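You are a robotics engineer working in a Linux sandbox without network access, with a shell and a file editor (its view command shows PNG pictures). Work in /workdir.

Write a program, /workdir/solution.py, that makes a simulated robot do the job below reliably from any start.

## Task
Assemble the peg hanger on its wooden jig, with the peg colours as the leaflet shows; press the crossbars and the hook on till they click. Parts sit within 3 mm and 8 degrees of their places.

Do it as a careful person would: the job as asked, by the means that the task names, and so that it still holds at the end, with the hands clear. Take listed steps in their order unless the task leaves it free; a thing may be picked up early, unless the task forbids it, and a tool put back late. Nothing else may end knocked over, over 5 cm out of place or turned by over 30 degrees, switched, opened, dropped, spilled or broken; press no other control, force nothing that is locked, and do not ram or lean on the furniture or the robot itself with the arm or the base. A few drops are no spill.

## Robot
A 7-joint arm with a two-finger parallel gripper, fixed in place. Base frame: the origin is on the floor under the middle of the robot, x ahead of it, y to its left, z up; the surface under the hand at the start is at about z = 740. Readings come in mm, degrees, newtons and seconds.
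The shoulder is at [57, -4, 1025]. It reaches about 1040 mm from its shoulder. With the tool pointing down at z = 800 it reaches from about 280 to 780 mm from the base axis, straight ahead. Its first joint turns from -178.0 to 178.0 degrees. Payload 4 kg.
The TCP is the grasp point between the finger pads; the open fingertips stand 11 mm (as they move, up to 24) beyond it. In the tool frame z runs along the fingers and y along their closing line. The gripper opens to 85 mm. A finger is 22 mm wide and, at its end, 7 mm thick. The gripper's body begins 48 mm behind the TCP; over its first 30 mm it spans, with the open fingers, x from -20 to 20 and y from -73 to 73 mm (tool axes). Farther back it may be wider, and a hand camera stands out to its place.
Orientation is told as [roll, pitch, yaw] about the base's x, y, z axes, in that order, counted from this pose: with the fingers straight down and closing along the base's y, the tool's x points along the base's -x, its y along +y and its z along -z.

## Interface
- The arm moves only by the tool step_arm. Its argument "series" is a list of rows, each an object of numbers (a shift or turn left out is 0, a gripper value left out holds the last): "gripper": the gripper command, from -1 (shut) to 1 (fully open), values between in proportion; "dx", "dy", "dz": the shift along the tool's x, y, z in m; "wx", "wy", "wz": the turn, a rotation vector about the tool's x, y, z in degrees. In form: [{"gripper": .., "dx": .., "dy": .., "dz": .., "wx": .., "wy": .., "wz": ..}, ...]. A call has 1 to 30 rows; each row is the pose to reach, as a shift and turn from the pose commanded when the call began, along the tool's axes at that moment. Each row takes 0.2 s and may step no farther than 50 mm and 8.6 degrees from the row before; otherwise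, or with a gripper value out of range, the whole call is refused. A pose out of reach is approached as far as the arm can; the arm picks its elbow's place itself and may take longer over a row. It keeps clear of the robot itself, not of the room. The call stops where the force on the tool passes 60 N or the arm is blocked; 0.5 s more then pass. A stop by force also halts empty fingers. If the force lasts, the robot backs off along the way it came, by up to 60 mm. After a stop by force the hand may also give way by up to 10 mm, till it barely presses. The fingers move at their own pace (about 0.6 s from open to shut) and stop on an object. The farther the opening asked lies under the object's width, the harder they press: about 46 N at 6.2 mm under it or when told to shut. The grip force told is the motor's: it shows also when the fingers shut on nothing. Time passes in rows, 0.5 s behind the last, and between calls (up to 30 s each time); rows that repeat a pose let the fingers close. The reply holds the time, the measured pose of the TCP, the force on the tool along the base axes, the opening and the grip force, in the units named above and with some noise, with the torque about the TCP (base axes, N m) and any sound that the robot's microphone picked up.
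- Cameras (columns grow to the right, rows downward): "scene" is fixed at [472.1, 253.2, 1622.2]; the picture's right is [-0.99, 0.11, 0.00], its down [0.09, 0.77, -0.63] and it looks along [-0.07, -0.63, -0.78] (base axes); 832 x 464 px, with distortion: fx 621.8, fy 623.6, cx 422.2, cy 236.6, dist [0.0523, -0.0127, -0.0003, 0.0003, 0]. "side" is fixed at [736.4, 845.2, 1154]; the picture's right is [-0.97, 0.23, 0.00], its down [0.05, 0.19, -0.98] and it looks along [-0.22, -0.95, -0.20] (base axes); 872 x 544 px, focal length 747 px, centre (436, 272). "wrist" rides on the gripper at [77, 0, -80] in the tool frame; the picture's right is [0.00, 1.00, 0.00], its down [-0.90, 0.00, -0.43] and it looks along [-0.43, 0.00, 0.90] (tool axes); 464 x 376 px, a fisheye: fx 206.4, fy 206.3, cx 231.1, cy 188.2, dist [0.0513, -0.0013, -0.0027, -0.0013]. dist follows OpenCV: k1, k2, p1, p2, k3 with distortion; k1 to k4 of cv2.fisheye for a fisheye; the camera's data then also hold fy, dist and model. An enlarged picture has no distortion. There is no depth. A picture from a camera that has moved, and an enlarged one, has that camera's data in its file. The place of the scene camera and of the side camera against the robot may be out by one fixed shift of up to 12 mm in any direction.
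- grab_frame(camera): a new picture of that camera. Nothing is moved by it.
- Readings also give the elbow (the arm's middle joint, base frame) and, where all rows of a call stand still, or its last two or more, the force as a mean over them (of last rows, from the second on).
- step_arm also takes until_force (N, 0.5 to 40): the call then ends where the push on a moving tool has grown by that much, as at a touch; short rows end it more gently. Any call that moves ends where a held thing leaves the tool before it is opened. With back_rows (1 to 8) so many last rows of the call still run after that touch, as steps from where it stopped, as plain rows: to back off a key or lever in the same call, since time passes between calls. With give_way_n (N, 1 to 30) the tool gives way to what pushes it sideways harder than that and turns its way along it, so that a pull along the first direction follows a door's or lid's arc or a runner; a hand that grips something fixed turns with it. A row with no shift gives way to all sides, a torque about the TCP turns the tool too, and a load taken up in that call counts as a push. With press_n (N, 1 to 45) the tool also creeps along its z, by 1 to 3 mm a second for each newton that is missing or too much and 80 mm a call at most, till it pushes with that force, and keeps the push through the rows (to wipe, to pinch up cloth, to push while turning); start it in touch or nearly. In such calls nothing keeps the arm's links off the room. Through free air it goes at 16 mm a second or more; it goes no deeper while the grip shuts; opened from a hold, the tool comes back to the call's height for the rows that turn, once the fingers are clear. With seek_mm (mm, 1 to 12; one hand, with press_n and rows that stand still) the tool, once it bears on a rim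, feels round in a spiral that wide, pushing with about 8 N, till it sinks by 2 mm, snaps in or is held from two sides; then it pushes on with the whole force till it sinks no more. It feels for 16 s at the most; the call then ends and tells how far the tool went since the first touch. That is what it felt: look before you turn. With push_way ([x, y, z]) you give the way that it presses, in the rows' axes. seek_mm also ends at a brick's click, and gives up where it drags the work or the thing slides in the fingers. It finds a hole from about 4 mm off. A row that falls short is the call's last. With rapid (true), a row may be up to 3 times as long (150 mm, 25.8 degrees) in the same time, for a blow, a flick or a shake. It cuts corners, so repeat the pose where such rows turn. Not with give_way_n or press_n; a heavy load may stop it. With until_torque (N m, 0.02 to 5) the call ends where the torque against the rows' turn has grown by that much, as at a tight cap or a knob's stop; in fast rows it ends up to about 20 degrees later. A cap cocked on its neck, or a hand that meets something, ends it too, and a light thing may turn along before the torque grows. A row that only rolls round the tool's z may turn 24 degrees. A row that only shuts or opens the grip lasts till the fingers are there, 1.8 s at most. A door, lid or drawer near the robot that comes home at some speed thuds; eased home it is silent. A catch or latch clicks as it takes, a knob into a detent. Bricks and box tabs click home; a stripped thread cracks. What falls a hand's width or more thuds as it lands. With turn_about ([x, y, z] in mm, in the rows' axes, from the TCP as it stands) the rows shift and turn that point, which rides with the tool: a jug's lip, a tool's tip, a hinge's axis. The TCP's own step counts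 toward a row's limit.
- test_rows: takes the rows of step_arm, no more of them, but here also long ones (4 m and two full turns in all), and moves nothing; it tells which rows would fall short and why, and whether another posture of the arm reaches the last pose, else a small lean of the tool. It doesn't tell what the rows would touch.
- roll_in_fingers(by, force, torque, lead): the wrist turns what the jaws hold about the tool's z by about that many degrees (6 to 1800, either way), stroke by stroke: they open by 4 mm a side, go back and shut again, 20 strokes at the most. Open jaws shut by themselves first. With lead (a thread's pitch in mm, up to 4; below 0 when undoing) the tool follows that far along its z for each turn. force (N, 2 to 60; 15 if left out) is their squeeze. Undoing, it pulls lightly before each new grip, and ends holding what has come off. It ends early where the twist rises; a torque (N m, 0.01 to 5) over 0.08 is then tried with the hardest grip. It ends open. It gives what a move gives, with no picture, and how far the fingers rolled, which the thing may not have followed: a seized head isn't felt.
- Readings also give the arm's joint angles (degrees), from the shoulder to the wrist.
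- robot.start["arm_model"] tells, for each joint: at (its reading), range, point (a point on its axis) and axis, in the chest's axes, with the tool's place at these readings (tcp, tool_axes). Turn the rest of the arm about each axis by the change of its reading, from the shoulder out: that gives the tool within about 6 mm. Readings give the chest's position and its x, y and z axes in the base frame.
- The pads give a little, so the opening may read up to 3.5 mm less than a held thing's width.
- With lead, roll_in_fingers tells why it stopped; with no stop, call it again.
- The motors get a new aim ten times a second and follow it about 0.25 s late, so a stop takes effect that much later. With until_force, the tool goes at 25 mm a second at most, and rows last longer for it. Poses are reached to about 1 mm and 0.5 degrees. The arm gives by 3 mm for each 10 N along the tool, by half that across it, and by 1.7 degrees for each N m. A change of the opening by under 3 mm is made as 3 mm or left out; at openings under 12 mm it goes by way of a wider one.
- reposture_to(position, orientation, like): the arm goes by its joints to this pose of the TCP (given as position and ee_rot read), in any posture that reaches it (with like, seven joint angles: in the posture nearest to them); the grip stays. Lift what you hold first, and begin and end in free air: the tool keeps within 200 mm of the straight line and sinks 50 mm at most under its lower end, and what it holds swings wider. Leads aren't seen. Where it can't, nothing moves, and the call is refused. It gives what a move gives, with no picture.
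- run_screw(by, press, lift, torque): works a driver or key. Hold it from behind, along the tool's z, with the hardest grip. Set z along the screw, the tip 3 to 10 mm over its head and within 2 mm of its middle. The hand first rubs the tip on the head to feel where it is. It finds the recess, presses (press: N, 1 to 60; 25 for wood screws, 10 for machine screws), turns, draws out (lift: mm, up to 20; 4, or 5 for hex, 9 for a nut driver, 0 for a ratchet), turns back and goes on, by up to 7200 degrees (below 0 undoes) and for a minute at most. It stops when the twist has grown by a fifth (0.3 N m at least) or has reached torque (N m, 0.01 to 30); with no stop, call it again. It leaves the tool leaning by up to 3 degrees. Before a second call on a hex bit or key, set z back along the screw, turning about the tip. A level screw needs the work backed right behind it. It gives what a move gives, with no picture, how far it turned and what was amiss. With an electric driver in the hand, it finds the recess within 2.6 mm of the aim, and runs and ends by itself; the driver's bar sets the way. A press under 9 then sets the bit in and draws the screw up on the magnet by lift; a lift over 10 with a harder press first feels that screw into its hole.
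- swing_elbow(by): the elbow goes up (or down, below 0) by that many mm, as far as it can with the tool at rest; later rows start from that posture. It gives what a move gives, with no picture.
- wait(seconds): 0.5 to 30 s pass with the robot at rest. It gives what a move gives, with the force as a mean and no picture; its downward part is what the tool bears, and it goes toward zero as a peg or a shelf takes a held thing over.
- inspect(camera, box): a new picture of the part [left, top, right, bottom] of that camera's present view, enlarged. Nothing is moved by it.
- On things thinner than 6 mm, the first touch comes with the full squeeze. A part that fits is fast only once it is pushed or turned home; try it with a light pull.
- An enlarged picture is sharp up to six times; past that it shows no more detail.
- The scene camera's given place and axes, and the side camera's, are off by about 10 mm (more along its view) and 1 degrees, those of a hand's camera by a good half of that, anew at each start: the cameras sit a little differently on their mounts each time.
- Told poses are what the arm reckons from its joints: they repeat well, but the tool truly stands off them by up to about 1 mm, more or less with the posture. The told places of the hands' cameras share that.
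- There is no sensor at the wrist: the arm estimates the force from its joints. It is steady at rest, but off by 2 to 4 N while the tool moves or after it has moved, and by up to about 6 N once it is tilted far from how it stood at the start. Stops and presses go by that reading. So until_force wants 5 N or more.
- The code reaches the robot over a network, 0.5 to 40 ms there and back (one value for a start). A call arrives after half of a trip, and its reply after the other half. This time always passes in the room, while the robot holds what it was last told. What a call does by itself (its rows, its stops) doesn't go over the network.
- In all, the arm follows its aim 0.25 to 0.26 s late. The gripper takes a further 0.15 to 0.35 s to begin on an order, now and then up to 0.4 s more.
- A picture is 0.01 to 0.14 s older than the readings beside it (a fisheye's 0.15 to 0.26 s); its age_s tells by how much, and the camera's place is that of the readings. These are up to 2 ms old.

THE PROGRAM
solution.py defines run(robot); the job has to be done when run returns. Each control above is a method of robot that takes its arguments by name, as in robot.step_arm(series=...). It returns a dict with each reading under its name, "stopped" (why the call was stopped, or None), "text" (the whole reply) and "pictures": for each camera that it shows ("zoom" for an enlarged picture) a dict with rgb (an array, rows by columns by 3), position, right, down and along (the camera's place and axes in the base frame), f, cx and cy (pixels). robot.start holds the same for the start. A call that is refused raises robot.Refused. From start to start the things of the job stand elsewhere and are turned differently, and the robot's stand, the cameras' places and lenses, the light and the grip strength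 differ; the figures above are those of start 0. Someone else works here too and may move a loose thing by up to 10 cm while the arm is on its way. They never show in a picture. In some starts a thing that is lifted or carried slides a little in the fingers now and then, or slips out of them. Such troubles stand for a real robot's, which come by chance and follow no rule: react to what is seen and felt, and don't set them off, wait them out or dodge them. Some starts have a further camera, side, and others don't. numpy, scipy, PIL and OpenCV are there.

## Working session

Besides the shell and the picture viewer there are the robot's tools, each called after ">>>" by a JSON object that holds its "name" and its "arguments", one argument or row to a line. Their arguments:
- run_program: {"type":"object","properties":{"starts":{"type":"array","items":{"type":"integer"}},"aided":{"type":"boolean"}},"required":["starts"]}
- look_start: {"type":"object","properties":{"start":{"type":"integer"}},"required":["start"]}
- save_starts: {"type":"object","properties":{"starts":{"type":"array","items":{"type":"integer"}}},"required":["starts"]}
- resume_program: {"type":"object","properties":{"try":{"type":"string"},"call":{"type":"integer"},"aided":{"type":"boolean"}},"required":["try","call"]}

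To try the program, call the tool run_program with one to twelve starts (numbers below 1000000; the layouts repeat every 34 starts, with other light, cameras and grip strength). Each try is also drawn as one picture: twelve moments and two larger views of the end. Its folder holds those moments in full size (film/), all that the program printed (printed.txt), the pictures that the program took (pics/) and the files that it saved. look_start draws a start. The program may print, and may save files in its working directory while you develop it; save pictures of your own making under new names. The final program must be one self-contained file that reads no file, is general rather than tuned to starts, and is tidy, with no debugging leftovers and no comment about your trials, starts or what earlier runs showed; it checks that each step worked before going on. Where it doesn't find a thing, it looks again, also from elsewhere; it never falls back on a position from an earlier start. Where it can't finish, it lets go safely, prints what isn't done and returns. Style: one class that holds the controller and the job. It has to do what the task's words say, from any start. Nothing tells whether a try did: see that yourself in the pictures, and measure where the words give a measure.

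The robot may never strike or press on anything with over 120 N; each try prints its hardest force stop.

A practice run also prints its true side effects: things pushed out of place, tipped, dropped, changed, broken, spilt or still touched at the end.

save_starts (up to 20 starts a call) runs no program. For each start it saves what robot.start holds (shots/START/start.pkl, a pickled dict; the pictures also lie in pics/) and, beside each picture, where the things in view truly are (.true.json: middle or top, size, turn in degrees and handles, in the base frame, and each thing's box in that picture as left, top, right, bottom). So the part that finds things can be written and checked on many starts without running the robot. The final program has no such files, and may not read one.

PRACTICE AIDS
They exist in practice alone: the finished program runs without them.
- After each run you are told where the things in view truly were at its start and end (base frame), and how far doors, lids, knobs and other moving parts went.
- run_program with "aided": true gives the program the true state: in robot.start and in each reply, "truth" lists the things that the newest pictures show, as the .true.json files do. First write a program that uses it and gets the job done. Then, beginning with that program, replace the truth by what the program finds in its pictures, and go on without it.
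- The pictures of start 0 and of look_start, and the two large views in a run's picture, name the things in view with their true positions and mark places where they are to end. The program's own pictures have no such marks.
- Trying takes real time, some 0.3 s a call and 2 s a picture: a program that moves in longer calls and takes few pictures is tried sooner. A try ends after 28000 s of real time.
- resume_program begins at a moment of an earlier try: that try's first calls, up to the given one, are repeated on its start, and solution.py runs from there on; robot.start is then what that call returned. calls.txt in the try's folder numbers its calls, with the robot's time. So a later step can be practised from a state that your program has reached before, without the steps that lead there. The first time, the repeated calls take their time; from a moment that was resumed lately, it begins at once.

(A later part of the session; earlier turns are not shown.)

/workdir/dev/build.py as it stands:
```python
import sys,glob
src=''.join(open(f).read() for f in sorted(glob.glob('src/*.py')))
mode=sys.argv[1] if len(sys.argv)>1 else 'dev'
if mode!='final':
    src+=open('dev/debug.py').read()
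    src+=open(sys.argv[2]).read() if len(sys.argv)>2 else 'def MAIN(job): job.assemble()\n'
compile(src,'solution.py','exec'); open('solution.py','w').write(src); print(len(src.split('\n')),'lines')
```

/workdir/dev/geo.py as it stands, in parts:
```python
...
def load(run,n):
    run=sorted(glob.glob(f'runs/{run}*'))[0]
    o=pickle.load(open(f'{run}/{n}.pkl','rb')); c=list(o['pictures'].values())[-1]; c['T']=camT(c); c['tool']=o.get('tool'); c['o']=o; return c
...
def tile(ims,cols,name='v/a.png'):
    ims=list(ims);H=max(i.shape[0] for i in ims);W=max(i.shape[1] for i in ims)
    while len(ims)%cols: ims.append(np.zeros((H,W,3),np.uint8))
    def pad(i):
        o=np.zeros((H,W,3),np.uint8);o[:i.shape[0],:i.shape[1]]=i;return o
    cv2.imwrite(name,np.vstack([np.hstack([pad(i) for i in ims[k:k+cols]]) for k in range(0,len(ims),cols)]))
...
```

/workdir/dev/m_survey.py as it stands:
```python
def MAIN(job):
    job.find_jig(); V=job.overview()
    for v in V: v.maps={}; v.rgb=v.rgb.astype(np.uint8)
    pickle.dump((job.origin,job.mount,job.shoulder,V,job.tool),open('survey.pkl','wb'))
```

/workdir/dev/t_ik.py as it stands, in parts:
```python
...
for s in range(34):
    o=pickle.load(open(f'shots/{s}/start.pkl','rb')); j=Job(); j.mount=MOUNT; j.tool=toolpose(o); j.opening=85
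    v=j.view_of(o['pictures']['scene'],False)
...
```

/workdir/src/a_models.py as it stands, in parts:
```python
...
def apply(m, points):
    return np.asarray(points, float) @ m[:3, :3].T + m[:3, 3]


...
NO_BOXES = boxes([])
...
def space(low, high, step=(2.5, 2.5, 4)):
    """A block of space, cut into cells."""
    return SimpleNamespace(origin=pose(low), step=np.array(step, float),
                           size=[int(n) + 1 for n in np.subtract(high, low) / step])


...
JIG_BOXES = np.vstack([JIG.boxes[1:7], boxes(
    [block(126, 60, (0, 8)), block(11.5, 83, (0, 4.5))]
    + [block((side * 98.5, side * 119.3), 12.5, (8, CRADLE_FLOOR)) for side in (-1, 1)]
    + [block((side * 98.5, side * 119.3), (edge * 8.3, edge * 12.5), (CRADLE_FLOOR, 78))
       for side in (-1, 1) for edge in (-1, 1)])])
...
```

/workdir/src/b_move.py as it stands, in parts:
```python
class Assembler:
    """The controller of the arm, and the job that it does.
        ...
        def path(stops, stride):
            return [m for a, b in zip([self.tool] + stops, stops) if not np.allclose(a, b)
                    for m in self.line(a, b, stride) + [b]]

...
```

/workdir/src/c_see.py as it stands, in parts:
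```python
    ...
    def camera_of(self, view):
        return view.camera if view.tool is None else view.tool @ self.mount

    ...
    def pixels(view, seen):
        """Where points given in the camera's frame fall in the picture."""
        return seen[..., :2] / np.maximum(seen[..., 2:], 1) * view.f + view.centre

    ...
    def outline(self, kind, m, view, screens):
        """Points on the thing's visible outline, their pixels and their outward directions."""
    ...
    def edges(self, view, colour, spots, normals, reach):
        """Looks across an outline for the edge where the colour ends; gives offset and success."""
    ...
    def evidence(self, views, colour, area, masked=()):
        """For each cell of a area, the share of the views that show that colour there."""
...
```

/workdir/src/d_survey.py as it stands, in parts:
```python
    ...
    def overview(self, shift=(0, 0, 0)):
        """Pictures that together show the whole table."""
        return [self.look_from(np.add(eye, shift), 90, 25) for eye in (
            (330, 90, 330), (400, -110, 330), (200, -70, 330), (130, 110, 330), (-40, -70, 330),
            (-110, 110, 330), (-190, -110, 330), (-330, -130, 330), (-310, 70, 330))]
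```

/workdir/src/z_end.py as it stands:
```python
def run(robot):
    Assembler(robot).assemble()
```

>>> {"name": "run_program", "arguments": {
  "starts": [0,3,20]
}}

```text
start 0: the program ran to its end; ended at 0 s after 0 calls; force stops 0; side effects: none; picture: runs/009_start0/film.png
truly, at the start (base frame, mm): hanger spine middle [721.0, -228.0, 754.0], turned 172.0 degrees; red peg middle [202.0, -555.0, 779.0], turned -135.0 degrees; red peg middle [202.0, -498.0, 779.0], turned -135.0 degrees; red peg middle [173.0, -640.0, 779.0], turned -135.0 degrees; red peg middle [173.0, -583.0, 779.0], turned -135.0 degrees; yellow peg middle [117.0, -583.0, 779.0], turned -135.0 degrees; yellow peg middle [258.0, -555.0, 779.0], turned -135.0 degrees; yellow peg middle [173.0, -527.0, 779.0], turned -135.0 degrees; yellow peg middle [202.0, -612.0, 779.0], turned -135.0 degrees; blue peg middle [230.0, -583.0, 779.0], turned -135.0 degrees; blue peg middle [145.0, -555.0, 779.0], turned -135.0 degrees; blue peg middle [230.0, -527.0, 779.0], turned -135.0 degrees; blue peg middle [145.0, -612.0, 779.0], turned -135.0 degrees; white crossbar middle [339.0, -333.0, 744.0], turned -34.0 degrees; white crossbar middle [493.0, -238.0, 744.0], turned -155.0 degrees; white crossbar middle [598.0, -254.0, 744.0], turned -135.0 degrees
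truly, at the end (base frame, mm): hanger spine middle [721.0, -228.0, 754.0], turned 172.0 degrees; red peg middle [202.0, -555.0, 779.0], turned -135.0 degrees; red peg middle [202.0, -498.0, 779.0], turned -135.0 degrees; red peg middle [173.0, -640.0, 779.0], turned -135.0 degrees; red peg middle [173.0, -583.0, 779.0], turned -135.0 degrees; yellow peg middle [117.0, -583.0, 779.0], turned -135.0 degrees; yellow peg middle [258.0, -555.0, 779.0], turned -135.0 degrees; yellow peg middle [173.0, -527.0, 779.0], turned -135.0 degrees; yellow peg middle [202.0, -612.0, 779.0], turned -135.0 degrees; blue peg middle [230.0, -583.0, 779.0], turned -135.0 degrees; blue peg middle [145.0, -555.0, 779.0], turned -135.0 degrees; blue peg middle [230.0, -527.0, 779.0], turned -135.0 degrees; blue peg middle [145.0, -612.0, 779.0], turned -135.0 degrees; white crossbar middle [339.0, -333.0, 744.0], turned -34.0 degrees; white crossbar middle [493.0, -238.0, 744.0], turned -155.0 degrees; white crossbar middle [598.0, -254.0, 744.0], turned -135.0 degrees
Traceback (most recent call last):
  File "solution.py", line 783, in run
    try: MAIN(job)
         ~~~~^^^^^
  File "solution.py", line 787, in MAIN
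    job.find_jig(); V=job.overview()
    ~~~~~~~~~~~~^^
  File "solution.py", line 705, in find_jig
    view = self.view_of(self.robot.start["pictures"]["scene"], on_hand=False)
  File "solution.py", line 468, in view_of
    view = SimpleNamearea(rgb=picture["rgb"].astype(np.float32), f=picture["f"], maps={},
           ^^^^^^^^^^^^^^
NameError: name 'SimpleNamearea' is not defined. Did you mean: 'SimpleNamespace'?

calls 0 cpu 0 clock 0.0

start 3: the program ran to its end; ended at 0 s after 0 calls; force stops 0; side effects: none; picture: runs/009_start3/film.png
truly, at the start (base frame, mm): hanger spine middle [809.0, -162.0, 754.0], turned 124.0 degrees; red peg middle [343.0, -484.0, 779.0], turned -135.0 degrees; red peg middle [343.0, -428.0, 779.0], turned -135.0 degrees; red peg middle [315.0, -569.0, 779.0], turned -135.0 degrees; red peg middle [315.0, -513.0, 779.0], turned -135.0 degrees; yellow peg middle [258.0, -513.0, 779.0], turned -135.0 degrees; yellow peg middle [400.0, -484.0, 779.0], turned -135.0 degrees; yellow peg middle [315.0, -456.0, 779.0], turned -135.0 degrees; yellow peg middle [343.0, -541.0, 779.0], turned -135.0 degrees; blue peg middle [371.0, -513.0, 779.0], turned -135.0 degrees; blue peg middle [287.0, -484.0, 779.0], turned -135.0 degrees; blue peg middle [371.0, -456.0, 779.0], turned -135.0 degrees; blue peg middle [287.0, -541.0, 779.0], turned -135.0 degrees; white crossbar middle [616.0, -201.0, 744.0], turned 37.0 degrees; white crossbar middle [690.0, -185.0, 744.0], turned -138.0 degrees; white crossbar middle [779.0, -218.0, 744.0], turned -135.0 degrees
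truly, at the end (base frame, mm): hanger spine middle [809.0, -162.0, 754.0], turned 124.0 degrees; red peg middle [343.0, -484.0, 779.0], turned -135.0 degrees; red peg middle [343.0, -428.0, 779.0], turned -135.0 degrees; red peg middle [315.0, -569.0, 779.0], turned -135.0 degrees; red peg middle [315.0, -513.0, 779.0], turned -135.0 degrees; yellow peg middle [258.0, -513.0, 779.0], turned -135.0 degrees; yellow peg middle [400.0, -484.0, 779.0], turned -135.0 degrees; yellow peg middle [315.0, -456.0, 779.0], turned -135.0 degrees; yellow peg middle [343.0, -541.0, 779.0], turned -135.0 degrees; blue peg middle [371.0, -513.0, 779.0], turned -135.0 degrees; blue peg middle [287.0, -484.0, 779.0], turned -135.0 degrees; blue peg middle [371.0, -456.0, 779.0], turned -135.0 degrees; blue peg middle [287.0, -541.0, 779.0], turned -135.0 degrees; white crossbar middle [616.0, -201.0, 744.0], turned 37.0 degrees; white crossbar middle [690.0, -185.0, 744.0], turned -138.0 degrees; white crossbar middle [779.0, -218.0, 744.0], turned -135.0 degrees
Traceback (most recent call last):
  File "solution.py", line 783, in run
    try: MAIN(job)
         ~~~~^^^^^
  File "solution.py", line 787, in MAIN
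    job.find_jig(); V=job.overview()
    ~~~~~~~~~~~~^^
  File "solution.py", line 705, in find_jig
    view = self.view_of(self.robot.start["pictures"]["scene"], on_hand=False)
  File "solution.py", line 468, in view_of
    view = SimpleNamearea(rgb=picture["rgb"].astype(np.float32), f=picture["f"], maps={},
           ^^^^^^^^^^^^^^
NameError: name 'SimpleNamearea' is not defined. Did you mean: 'SimpleNamespace'?

calls 0 cpu 0 clock 0.0

start 20: the program ran to its end; ended at 0 s after 0 calls; force stops 0; side effects: none; picture: runs/009_start20/film.png
truly, at the start (base frame, mm): hanger spine middle [747.0, -153.0, 754.0], turned -45.0 degrees; red peg middle [308.0, -520.0, 779.0], turned -135.0 degrees; red peg middle [308.0, -463.0, 779.0], turned -135.0 degrees; red peg middle [280.0, -604.0, 779.0], turned -135.0 degrees; red peg middle [280.0, -548.0, 779.0], turned -135.0 degrees; yellow peg middle [223.0, -548.0, 779.0], turned -135.0 degrees; yellow peg middle [364.0, -520.0, 779.0], turned -135.0 degrees; yellow peg middle [280.0, -491.0, 779.0], turned -135.0 degrees; yellow peg middle [308.0, -576.0, 779.0], turned -135.0 degrees; blue peg middle [336.0, -548.0, 779.0], turned -135.0 degrees; blue peg middle [251.0, -520.0, 779.0], turned -135.0 degrees; blue peg middle [336.0, -491.0, 779.0], turned -135.0 degrees; blue peg middle [251.0, -576.0, 779.0], turned -135.0 degrees; white crossbar middle [520.0, -261.0, 744.0], turned 131.0 degrees; white crossbar middle [659.0, -234.0, 744.0], turned -137.0 degrees; white crossbar middle [681.0, -170.0, 744.0], turned -138.0 degrees
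truly, at the end (base frame, mm): hanger spine middle [747.0, -153.0, 754.0], turned -45.0 degrees; red peg middle [308.0, -520.0, 779.0], turned -135.0 degrees; red peg middle [308.0, -463.0, 779.0], turned -135.0 degrees; red peg middle [280.0, -604.0, 779.0], turned -135.0 degrees; red peg middle [280.0, -548.0, 779.0], turned -135.0 degrees; yellow peg middle [223.0, -548.0, 779.0], turned -135.0 degrees; yellow peg middle [364.0, -520.0, 779.0], turned -135.0 degrees; yellow peg middle [280.0, -491.0, 779.0], turned -135.0 degrees; yellow peg middle [308.0, -576.0, 779.0], turned -135.0 degrees; blue peg middle [336.0, -548.0, 779.0], turned -135.0 degrees; blue peg middle [251.0, -520.0, 779.0], turned -135.0 degrees; blue peg middle [336.0, -491.0, 779.0], turned -135.0 degrees; blue peg middle [251.0, -576.0, 779.0], turned -135.0 degrees; white crossbar middle [520.0, -261.0, 744.0], turned 131.0 degrees; white crossbar middle [659.0, -234.0, 744.0], turned -137.0 degrees; white crossbar middle [681.0, -170.0, 744.0], turned -138.0 degrees
Traceback (most recent call last):
  File "solution.py", line 783, in run
    try: MAIN(job)
         ~~~~^^^^^
  File "solution.py", line 787, in MAIN
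    job.find_jig(); V=job.overview()
    ~~~~~~~~~~~~^^
  File "solution.py", line 705, in find_jig
    view = self.view_of(self.robot.start["pictures"]["scene"], on_hand=False)
  File "solution.py", line 468, in view_of
    view = SimpleNamearea(rgb=picture["rgb"].astype(np.float32), f=picture["f"], maps={},
           ^^^^^^^^^^^^^^
NameError: name 'SimpleNamearea' is not defined. Did you mean: 'SimpleNamespace'?

calls 0 cpu 0 clock 0.0
```

```bash
cd /workdir; sed -i 's/SimpleNamearea/SimpleNamespace/' src/c_see.py; cat >> dev/build.py <<'E'
import ast,builtins,re
tree=ast.parse(src); names=set(dir(builtins))
for n in ast.walk(tree):
    if isinstance(n,ast.Name) and isinstance(n.ctx,ast.Store): names.add(n.id)
    elif isinstance(n,(ast.FunctionDef,ast.ClassDef)): names.add(n.name)
    elif isinstance(n,ast.arg): names.add(n.arg)
    elif isinstance(n,ast.alias): names.add((n.asname or n.name).split('.')[0])
    elif isinstance(n,ast.ExceptHandler): names.add(n.name)
print('unknown names',{n.id for n in ast.walk(tree) if isinstance(n,ast.Name)}-names)
attrs={n.attr for n in ast.walk(tree) if isinstance(n,ast.Attribute) and isinstance(n.value,ast.Name) and n.value.id=='self'}
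have={n.attr for n in ast.walk(tree) if isinstance(n,ast.Attribute) and isinstance(n.ctx,ast.Store)}|names
print('unknown attrs',attrs-have)
E
python dev/build.py dev dev/m_survey.py
```

```text
790 lines
unknown names set()
unknown attrs set()
```

>>> {"name": "run_program", "arguments": {
  "starts": [20]
}}

```text
start 20: the program ran to its end; ended at 29 s after 15 calls; force stops 0; side effects: none; picture: runs/010_start20/film.png
truly, at the start (base frame, mm): hanger spine middle [747.0, -153.0, 754.0], turned -45.0 degrees; red peg middle [308.0, -520.0, 779.0], turned -135.0 degrees; red peg middle [308.0, -463.0, 779.0], turned -135.0 degrees; red peg middle [280.0, -604.0, 779.0], turned -135.0 degrees; red peg middle [280.0, -548.0, 779.0], turned -135.0 degrees; yellow peg middle [223.0, -548.0, 779.0], turned -135.0 degrees; yellow peg middle [364.0, -520.0, 779.0], turned -135.0 degrees; yellow peg middle [280.0, -491.0, 779.0], turned -135.0 degrees; yellow peg middle [308.0, -576.0, 779.0], turned -135.0 degrees; blue peg middle [336.0, -548.0, 779.0], turned -135.0 degrees; blue peg middle [251.0, -520.0, 779.0], turned -135.0 degrees; blue peg middle [336.0, -491.0, 779.0], turned -135.0 degrees; blue peg middle [251.0, -576.0, 779.0], turned -135.0 degrees; white crossbar middle [520.0, -261.0, 744.0], turned 131.0 degrees; white crossbar middle [659.0, -234.0, 744.0], turned -137.0 degrees; white crossbar middle [681.0, -170.0, 744.0], turned -138.0 degrees
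truly, at the end (base frame, mm): hanger spine middle [747.0, -153.0, 754.0], turned -45.0 degrees; red peg middle [308.0, -520.0, 779.0], turned -135.0 degrees; red peg middle [308.0, -463.0, 779.0], turned -135.0 degrees; red peg middle [280.0, -604.0, 779.0], turned -135.0 degrees; red peg middle [280.0, -548.0, 779.0], turned -135.0 degrees; yellow peg middle [223.0, -548.0, 779.0], turned -135.0 degrees; yellow peg middle [364.0, -520.0, 779.0], turned -135.0 degrees; yellow peg middle [280.0, -491.0, 779.0], turned -135.0 degrees; yellow peg middle [308.0, -576.0, 779.0], turned -135.0 degrees; blue peg middle [336.0, -548.0, 779.0], turned -135.0 degrees; blue peg middle [251.0, -520.0, 779.0], turned -135.0 degrees; blue peg middle [336.0, -491.0, 779.0], turned -135.0 degrees; blue peg middle [251.0, -576.0, 779.0], turned -135.0 degrees; white crossbar middle [520.0, -261.0, 744.0], turned 131.0 degrees; white crossbar middle [659.0, -234.0, 744.0], turned -137.0 degrees; white crossbar middle [681.0, -170.0, 744.0], turned -138.0 degrees
ind_jig
    m, support = self.fit(JIG, np.eye(4), views, (10, 10, 8, 0.01, 0.01, 3), NO_BOXES, 16,
                 ~~~~~~~~^^^^^^^^^^^^^^^^^^^^^^^^^^^^^^^^^^^^^^^^^^^^^^^^^^^^^^^^^^^^^^^^^
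                          calibrate=True)
                          ^^^^^^^^^^^^^^^
  File "solution.py", line 769, in fit
    m, sup = super().fit(kind, guess, views, spread, screens, reach, axes, calibrate)
             ~~~~~~~~~~~^^^^^^^^^^^^^^^^^^^^^^^^^^^^^^^^^^^^^^^^^^^^^^^^^^^^^^^^^^^^^
  File "solution.py", line 583, in fit
    for span in np.geomarea(reach, 0.6, 3 + int(np.log2(reach))):
                ^^^^^^^^^^^
    raise AttributeError(f"module {__name__!r} has no attribute {attr!r}")
AttributeError: module 'numpy' has no attribute 'geomarea'

calls 15 cpu 0 clock 28.6
```

```bash
cd /workdir; sed -i 's/geomarea/geomspace/; s/linarea/linspace/' src/c_see.py; grep -n '[a-z]area' src/*.py; cut -c1-220 runs/010_start20/log.txt; python dev/build.py dev dev/m_survey.py
```

```text
#2  step5 g85  [  0.3 114.2 282.8] psi 90 lean 15 err [0.3 0.5 0. ] F [2.1, 0.6, 0.3] op 85.2 0.0 t 9.9  ['mean force: [2.62, -0.05, 0.23]', "joints allow a turn about the tool's z of: [180.0, -230.0]"]
#4  step5 g85  [  0.1  63.6 212.5] psi 90 lean 15 err [ 0.1 -0.1 -0.3] F [3.0, 0.2, 2.0] op 85.2 0.0 t 11.6  ['mean force: [3.02, -0.33, 0.37]', "joints allow a turn about the tool's z of: [230.0, -220.0]"]
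#6  step20 g85  [ 20.5  20.2 134.8] psi -0 lean 25 err [-0.5  0.2 -0.2] F [2.3, 0.0, 2.3] op 85.2 0.1 t 16.2  ['mean force: [2.44, 0.05, 2.15]', "joints allow a turn about the tool's z of: [110.0, -310.0]"]
#8  step8 g85  [ -3.7  20.1 163.7] psi 0 lean 12 err [-0.6  0.1  0.9] F [1.4, 0.0, 1.4] op 85.2 0.0 t 18.4  ['mean force: [0.89, 0.7, 0.82]', "joints allow a turn about the tool's z of: [120.0, -290.0]"]
#10  step17 g85  [  0.9  47.1 154.8] psi 90 lean 0 err [ 0.9  0.1 -0.2] F [2.2, 0.5, 1.6] op 85.2 0.0 t 22.4  ['mean force: [2.3, 0.32, 1.45]', "joints allow a turn about the tool's z of: [210.0, -210.0]"]
#12  step17 g85  [  2.6  19.5 162.6] psi 180 lean 12 err [-0.5 -0.5 -0.2] F [0.3, -0.5, 2.5] op 85.2 0.0 t 26.4  ['mean force: [0.68, -0.55, 2.27]', "joints allow a turn about the tool's z of: [300.0, -120.0]"]
#14  step8 g85  [-20.5  20.1 134.8] psi -180 lean 25 err [ 0.5  0.1 -0.2] F [0.8, 1.1, -1.0] op 85.2 0.1 t 28.6  ['mean force: [1.41, 0.6, -0.66]', "joints allow a turn about the tool's z of: [310.0, -110.0]"]
790 lines
unknown names set()
unknown attrs set()
```

>>> {"name": "run_program", "arguments": {
  "starts": [3]
}}

```text
start 3: the program ran to its end; ended at 53 s after 37 calls; force stops 0; side effects: none; picture: runs/011_start3/film.png
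truly, at the start (base frame, mm): hanger spine middle [809.0, -162.0, 754.0], turned 124.0 degrees; red peg middle [343.0, -484.0, 779.0], turned -135.0 degrees; red peg middle [343.0, -428.0, 779.0], turned -135.0 degrees; red peg middle [315.0, -569.0, 779.0], turned -135.0 degrees; red peg middle [315.0, -513.0, 779.0], turned -135.0 degrees; yellow peg middle [258.0, -513.0, 779.0], turned -135.0 degrees; yellow peg middle [400.0, -484.0, 779.0], turned -135.0 degrees; yellow peg middle [315.0, -456.0, 779.0], turned -135.0 degrees; yellow peg middle [343.0, -541.0, 779.0], turned -135.0 degrees; blue peg middle [371.0, -513.0, 779.0], turned -135.0 degrees; blue peg middle [287.0, -484.0, 779.0], turned -135.0 degrees; blue peg middle [371.0, -456.0, 779.0], turned -135.0 degrees; blue peg middle [287.0, -541.0, 779.0], turned -135.0 degrees; white crossbar middle [616.0, -201.0, 744.0], turned 37.0 degrees; white crossbar middle [690.0, -185.0, 744.0], turned -138.0 degrees; white crossbar middle [779.0, -218.0, 744.0], turned -135.0 degrees
truly, at the end (base frame, mm): hanger spine middle [809.0, -162.0, 754.0], turned 124.0 degrees; red peg middle [343.0, -484.0, 779.0], turned -135.0 degrees; red peg middle [343.0, -428.0, 779.0], turned -135.0 degrees; red peg middle [315.0, -569.0, 779.0], turned -135.0 degrees; red peg middle [315.0, -513.0, 779.0], turned -135.0 degrees; yellow peg middle [258.0, -513.0, 779.0], turned -135.0 degrees; yellow peg middle [400.0, -484.0, 779.0], turned -135.0 degrees; yellow peg middle [315.0, -456.0, 779.0], turned -135.0 degrees; yellow peg middle [343.0, -541.0, 779.0], turned -135.0 degrees; blue peg middle [371.0, -513.0, 779.0], turned -135.0 degrees; blue peg middle [287.0, -484.0, 779.0], turned -135.0 degrees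; blue peg middle [371.0, -456.0, 779.0], turned -135.0 degrees; blue peg middle [287.0, -541.0, 779.0], turned -135.0 degrees; white crossbar middle [616.0, -201.0, 744.0], turned 37.0 degrees; white crossbar middle [690.0, -185.0, 744.0], turned -138.0 degrees; white crossbar middle [779.0, -218.0, 744.0], turned -135.0 degrees
calls 37 cpu 1 clock 53.2
```

```bash
cd /workdir; grep fit runs/011_start3/log.txt; cat > dev/off.py <<'E'
import sys,pickle,glob,time,json,os
exec(compile(''.join(open(f).read() for f in sorted(glob.glob('src/*.py'))),'src','exec'))
np.set_printoptions(suppress=True,linewidth=200,precision=2)
sys.path.insert(0,'dev'); from geo import tile
def job_of(run):
    s=int(run.split('start')[1])%34
    j=Assembler(SimpleNamespace(start=pickle.load(open(f'shots/{s}/start.pkl','rb'))))
    j.origin,j.mount,j.shoulder,V,j.tool=pickle.load(open(f'{run}/survey.pkl','rb'))
    for v in V: v.rgb=v.rgb.astype(np.float32)
    j.fixtures['jig']=JIG_BOXES
    return j,V
def overlay(j,kind,m,v,screens=NO_BOXES,im=None):
    if im is None: im=v.rgb[:,:,::-1].astype(np.uint8).copy()
    p,s,n=j.outline(kind,m,v,screens)
    if len(s):
        o,g=j.edges(v,kind.colour,s,n,3)
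        for (x,y),gg in zip(s,g&(abs(o)<1.5)): cv2.circle(im,(int(round(x)),int(round(y))),0 if gg else 1,(0,255,0) if gg else (255,0,255),-1)
    return im
E
python - <<'E'
exec(open('dev/off.py').read())
j,V=job_of('runs/011_start3'); print([round(v.f) for v in V]); tile([v.rgb[:,:,::-1].astype(np.uint8) for v in V],3)
E
```

```text
#15  fit1 jig v6 sup 0.97 [-6.2 -3.4  0.5][ 0.  -0.  -4.9] d [-6.2 -3.4  0.5] [ 0.  -0.  -4.9]
[367, 367, 367, 366, 368, 368, 367, 367, 365]
```

View /workdir/v/a.png

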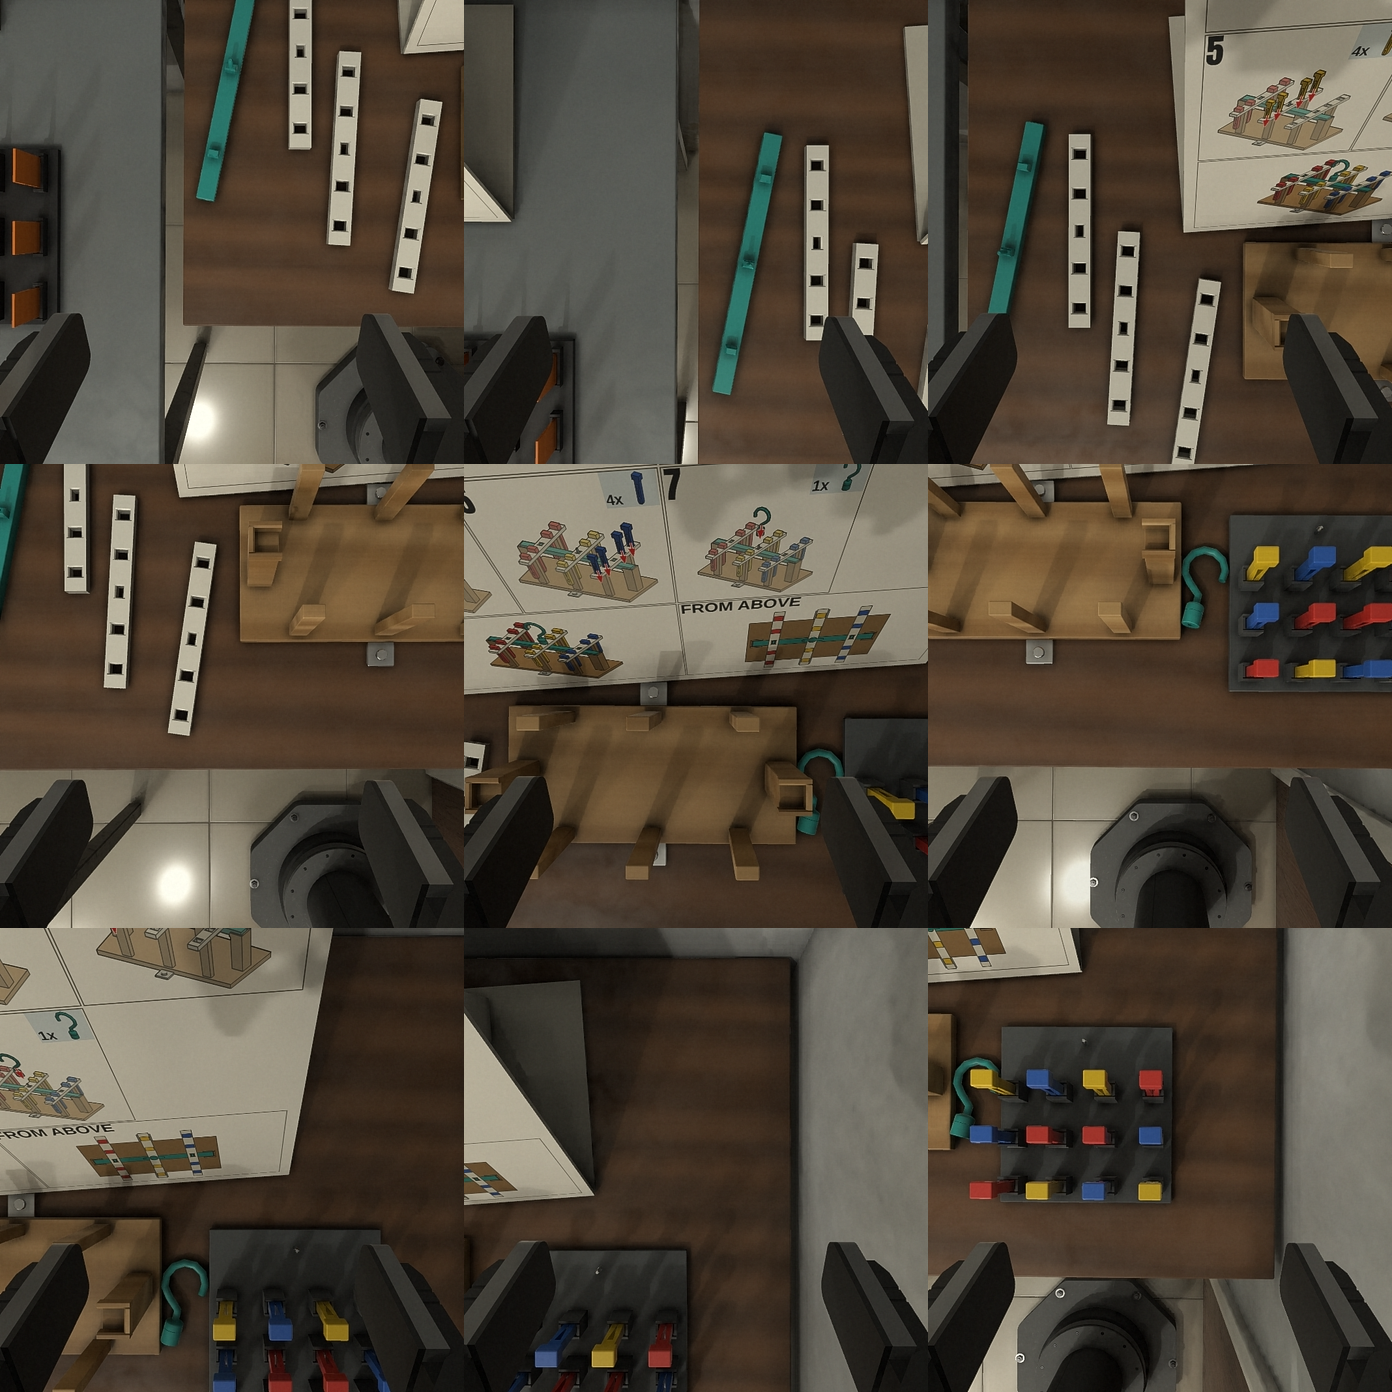

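```bash
cd /workdir; python - <<'E'
s=open('src/d_survey.py').read()
a=s.index('            (330, 90, 330)')
s=s[:a]+'''            (330, 60, 330), (380, -130, 330), (200, -70, 330), (130, 70, 330), (-40, -70, 330),
            (-110, 70, 330), (-200, -120, 330), (-330, -140, 330), (-310, 60, 330))]
'''
open('src/d_survey.py','w').write(s)
E
python dev/build.py dev dev/m_survey.py
```

```text
790 lines
unknown names set()
unknown attrs set()
```

>>> {"name": "run_program", "arguments": {
  "starts": [0,16,25,27]
}}

```text
start 0: the program ran to its end; ended at 45 s after 34 calls; force stops 0; side effects: none; picture: runs/012_start0/film.png
truly, at the start (base frame, mm): hanger spine middle [721.0, -228.0, 754.0], turned 172.0 degrees; red peg middle [202.0, -555.0, 779.0], turned -135.0 degrees; red peg middle [202.0, -498.0, 779.0], turned -135.0 degrees; red peg middle [173.0, -640.0, 779.0], turned -135.0 degrees; red peg middle [173.0, -583.0, 779.0], turned -135.0 degrees; yellow peg middle [117.0, -583.0, 779.0], turned -135.0 degrees; yellow peg middle [258.0, -555.0, 779.0], turned -135.0 degrees; yellow peg middle [173.0, -527.0, 779.0], turned -135.0 degrees; yellow peg middle [202.0, -612.0, 779.0], turned -135.0 degrees; blue peg middle [230.0, -583.0, 779.0], turned -135.0 degrees; blue peg middle [145.0, -555.0, 779.0], turned -135.0 degrees; blue peg middle [230.0, -527.0, 779.0], turned -135.0 degrees; blue peg middle [145.0, -612.0, 779.0], turned -135.0 degrees; white crossbar middle [339.0, -333.0, 744.0], turned -34.0 degrees; white crossbar middle [493.0, -238.0, 744.0], turned -155.0 degrees; white crossbar middle [598.0, -254.0, 744.0], turned -135.0 degrees
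truly, at the end (base frame, mm): hanger spine middle [721.0, -228.0, 754.0], turned 172.0 degrees; red peg middle [202.0, -555.0, 779.0], turned -135.0 degrees; red peg middle [202.0, -498.0, 779.0], turned -135.0 degrees; red peg middle [173.0, -640.0, 779.0], turned -135.0 degrees; red peg middle [173.0, -583.0, 779.0], turned -135.0 degrees; yellow peg middle [117.0, -583.0, 779.0], turned -135.0 degrees; yellow peg middle [258.0, -555.0, 779.0], turned -135.0 degrees; yellow peg middle [173.0, -527.0, 779.0], turned -135.0 degrees; yellow peg middle [202.0, -612.0, 779.0], turned -135.0 degrees; blue peg middle [230.0, -583.0, 779.0], turned -135.0 degrees; blue peg middle [145.0, -555.0, 779.0], turned -135.0 degrees; blue peg middle [230.0, -527.0, 779.0], turned -135.0 degrees; blue peg middle [145.0, -612.0, 779.0], turned -135.0 degrees; white crossbar middle [339.0, -333.0, 744.0], turned -34.0 degrees; white crossbar middle [493.0, -238.0, 744.0], turned -155.0 degrees; white crossbar middle [598.0, -254.0, 744.0], turned -135.0 degrees
calls 34 cpu 1 clock 45.5

start 16: the program ran to its end; ended at 45 s after 34 calls; force stops 0; side effects: none; picture: runs/012_start16/film.png
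truly, at the start (base frame, mm): hanger spine middle [736.0, -246.0, 754.0], turned -41.0 degrees; red peg middle [308.0, -590.0, 779.0], turned -135.0 degrees; red peg middle [308.0, -534.0, 779.0], turned -135.0 degrees; red peg middle [280.0, -675.0, 779.0], turned -135.0 degrees; red peg middle [280.0, -619.0, 779.0], turned -135.0 degrees; yellow peg middle [223.0, -619.0, 779.0], turned -135.0 degrees; yellow peg middle [364.0, -590.0, 779.0], turned -135.0 degrees; yellow peg middle [280.0, -562.0, 779.0], turned -135.0 degrees; yellow peg middle [308.0, -647.0, 779.0], turned -135.0 degrees; blue peg middle [336.0, -619.0, 779.0], turned -135.0 degrees; blue peg middle [251.0, -590.0, 779.0], turned -135.0 degrees; blue peg middle [336.0, -562.0, 779.0], turned -135.0 degrees; blue peg middle [251.0, -647.0, 779.0], turned -135.0 degrees; white crossbar middle [598.0, -347.0, 744.0], turned -117.0 degrees; white crossbar middle [647.0, -297.0, 744.0], turned -138.0 degrees; white crossbar middle [682.0, -268.0, 744.0], turned -136.0 degrees
truly, at the end (base frame, mm): hanger spine middle [736.0, -246.0, 754.0], turned -41.0 degrees; red peg middle [308.0, -590.0, 779.0], turned -135.0 degrees; red peg middle [308.0, -534.0, 779.0], turned -135.0 degrees; red peg middle [280.0, -675.0, 779.0], turned -135.0 degrees; red peg middle [280.0, -619.0, 779.0], turned -135.0 degrees; yellow peg middle [223.0, -619.0, 779.0], turned -135.0 degrees; yellow peg middle [364.0, -590.0, 779.0], turned -135.0 degrees; yellow peg middle [280.0, -562.0, 779.0], turned -135.0 degrees; yellow peg middle [308.0, -647.0, 779.0], turned -135.0 degrees; blue peg middle [336.0, -619.0, 779.0], turned -135.0 degrees; blue peg middle [251.0, -590.0, 779.0], turned -135.0 degrees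; blue peg middle [336.0, -562.0, 779.0], turned -135.0 degrees; blue peg middle [251.0, -647.0, 779.0], turned -135.0 degrees; white crossbar middle [598.0, -347.0, 744.0], turned -117.0 degrees; white crossbar middle [647.0, -297.0, 744.0], turned -138.0 degrees; white crossbar middle [682.0, -268.0, 744.0], turned -136.0 degrees
calls 34 cpu 1 clock 45.2

start 25: the program ran to its end; ended at 46 s after 34 calls; force stops 0; side effects: none; picture: runs/012_start25/film.png
truly, at the start (base frame, mm): hanger spine middle [732.0, -220.0, 754.0], turned -40.0 degrees; red peg middle [237.0, -520.0, 779.0], turned -135.0 degrees; red peg middle [237.0, -463.0, 779.0], turned -135.0 degrees; red peg middle [209.0, -604.0, 779.0], turned -135.0 degrees; red peg middle [209.0, -548.0, 779.0], turned -135.0 degrees; yellow peg middle [152.0, -548.0, 779.0], turned -135.0 degrees; yellow peg middle [294.0, -520.0, 779.0], turned -135.0 degrees; yellow peg middle [209.0, -491.0, 779.0], turned -135.0 degrees; yellow peg middle [237.0, -576.0, 779.0], turned -135.0 degrees; blue peg middle [265.0, -548.0, 779.0], turned -135.0 degrees; blue peg middle [181.0, -520.0, 779.0], turned -135.0 degrees; blue peg middle [265.0, -491.0, 779.0], turned -135.0 degrees; blue peg middle [181.0, -576.0, 779.0], turned -135.0 degrees; white crossbar middle [537.0, -261.0, 744.0], turned -131.0 degrees; white crossbar middle [306.0, -358.0, 744.0], turned 149.0 degrees; white crossbar middle [614.0, -211.0, 744.0], turned 47.0 degrees
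truly, at the end (base frame, mm): hanger spine middle [732.0, -220.0, 754.0], turned -40.0 degrees; red peg middle [237.0, -520.0, 779.0], turned -135.0 degrees; red peg middle [237.0, -463.0, 779.0], turned -135.0 degrees; red peg middle [209.0, -604.0, 779.0], turned -135.0 degrees; red peg middle [209.0, -548.0, 779.0], turned -135.0 degrees; yellow peg middle [152.0, -548.0, 779.0], turned -135.0 degrees; yellow peg middle [294.0, -520.0, 779.0], turned -135.0 degrees; yellow peg middle [209.0, -491.0, 779.0], turned -135.0 degrees; yellow peg middle [237.0, -576.0, 779.0], turned -135.0 degrees; blue peg middle [265.0, -548.0, 779.0], turned -135.0 degrees; blue peg middle [181.0, -520.0, 779.0], turned -135.0 degrees; blue peg middle [265.0, -491.0, 779.0], turned -135.0 degrees; blue peg middle [181.0, -576.0, 779.0], turned -135.0 degrees; white crossbar middle [537.0, -261.0, 744.0], turned -131.0 degrees; white crossbar middle [306.0, -358.0, 744.0], turned 149.0 degrees; white crossbar middle [614.0, -211.0, 744.0], turned 47.0 degrees
calls 34 cpu 1 clock 45.6

start 27: the program ran to its end; ended at 46 s after 34 calls; force stops 0; side effects: none; picture: runs/012_start27/film.png
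truly, at the start (base frame, mm): hanger spine middle [854.0, -280.0, 754.0], turned -39.0 degrees; red peg middle [343.0, -555.0, 779.0], turned -135.0 degrees; red peg middle [343.0, -498.0, 779.0], turned -135.0 degrees; red peg middle [315.0, -640.0, 779.0], turned -135.0 degrees; red peg middle [315.0, -583.0, 779.0], turned -135.0 degrees; yellow peg middle [258.0, -583.0, 779.0], turned -135.0 degrees; yellow peg middle [400.0, -555.0, 779.0], turned -135.0 degrees; yellow peg middle [315.0, -527.0, 779.0], turned -135.0 degrees; yellow peg middle [343.0, -612.0, 779.0], turned -135.0 degrees; blue peg middle [371.0, -583.0, 779.0], turned -135.0 degrees; blue peg middle [287.0, -555.0, 779.0], turned -135.0 degrees; blue peg middle [371.0, -527.0, 779.0], turned -135.0 degrees; blue peg middle [287.0, -612.0, 779.0], turned -135.0 degrees; white crossbar middle [614.0, -268.0, 744.0], turned 52.0 degrees; white crossbar middle [660.0, -249.0, 744.0], turned -135.0 degrees; white crossbar middle [750.0, -257.0, 744.0], turned -140.0 degrees
truly, at the end (base frame, mm): hanger spine middle [854.0, -280.0, 754.0], turned -39.0 degrees; red peg middle [343.0, -555.0, 779.0], turned -135.0 degrees; red peg middle [343.0, -498.0, 779.0], turned -135.0 degrees; red peg middle [315.0, -640.0, 779.0], turned -135.0 degrees; red peg middle [315.0, -583.0, 779.0], turned -135.0 degrees; yellow peg middle [258.0, -583.0, 779.0], turned -135.0 degrees; yellow peg middle [400.0, -555.0, 779.0], turned -135.0 degrees; yellow peg middle [315.0, -527.0, 779.0], turned -135.0 degrees; yellow peg middle [343.0, -612.0, 779.0], turned -135.0 degrees; blue peg middle [371.0, -583.0, 779.0], turned -135.0 degrees; blue peg middle [287.0, -555.0, 779.0], turned -135.0 degrees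; blue peg middle [371.0, -527.0, 779.0], turned -135.0 degrees; blue peg middle [287.0, -612.0, 779.0], turned -135.0 degrees; white crossbar middle [614.0, -268.0, 744.0], turned 52.0 degrees; white crossbar middle [660.0, -249.0, 744.0], turned -135.0 degrees; white crossbar middle [750.0, -257.0, 744.0], turned -140.0 degrees
calls 34 cpu 1 clock 46.2
```

```bash
cd /workdir; grep -h fit runs/012*/log.txt; cat > dev/t_ortho.py <<'E'
exec(open('dev/off.py').read())
def mosaic(j,V,lo=(-500,-380),hi=(620,240),st=2.):
    x,y=np.meshgrid(np.arange(hi[0],lo[0],-st),np.arange(lo[1],hi[1],st)); P=np.stack([x,y,0*x],-1)
    best=np.full(x.shape,1e9); out=np.zeros((*x.shape,3),np.uint8)
    for v in V:
        c=j.camera_of(v); u=j.pixels(v,apply(inv(c),P)).astype(np.float32); d=norm(P[...,:2]-c[:2,3]+(0,40),axis=-1)
        ok=(u>0).all(-1)&(u[...,0]<463)&(u[...,1]<np.where(abs(u[...,0]-232)>110,310,463))&(d<best)
        out[ok]=cv2.remap(v.rgb,u,None,1)[ok][:,::-1]; best[ok]=d[ok]
    return out
if __name__=='__main__':
  ims=[]
  for r in sorted(glob.glob('runs/01[12]_*')):
    j,V=job_of(r); ims.append(mosaic(j,V))
    A=space((-500,-380,0),(618,238,0),(2,2,2))
    for c in ['brown','white']:
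        e=j.evidence(V,c,A)[0][:,::-1]; ims.append(np.dstack([(e*255).astype(np.uint8)]*3))
  tile(ims,3)
E
python dev/t_ortho.py
```

```text
#15  fit1 jig v6 sup 0.97 [-3.5  4.4  0.6][ 0. -0. -5.] d [-3.5  4.4  0.6] [ 0. -0. -5.]
#15  fit1 jig v6 sup 0.97 [-9.1 -4.4 -0.2][ 0.   0.  -4.7] d [-9.1 -4.4 -0.2] [ 0.   0.  -4.7]
#15  fit1 jig v6 sup 0.97 [ 1.2  4.5 -0.6][ 0.   0.  -5.1] d [ 1.2  4.5 -0.6] [ 0.   0.  -5.1]
#15  fit1 jig v6 sup 0.94 [ 2.5 -0.1 -0. ][-0.   0.  -4.6] d [ 2.5 -0.1 -0. ] [-0.   0.  -4.6]
```

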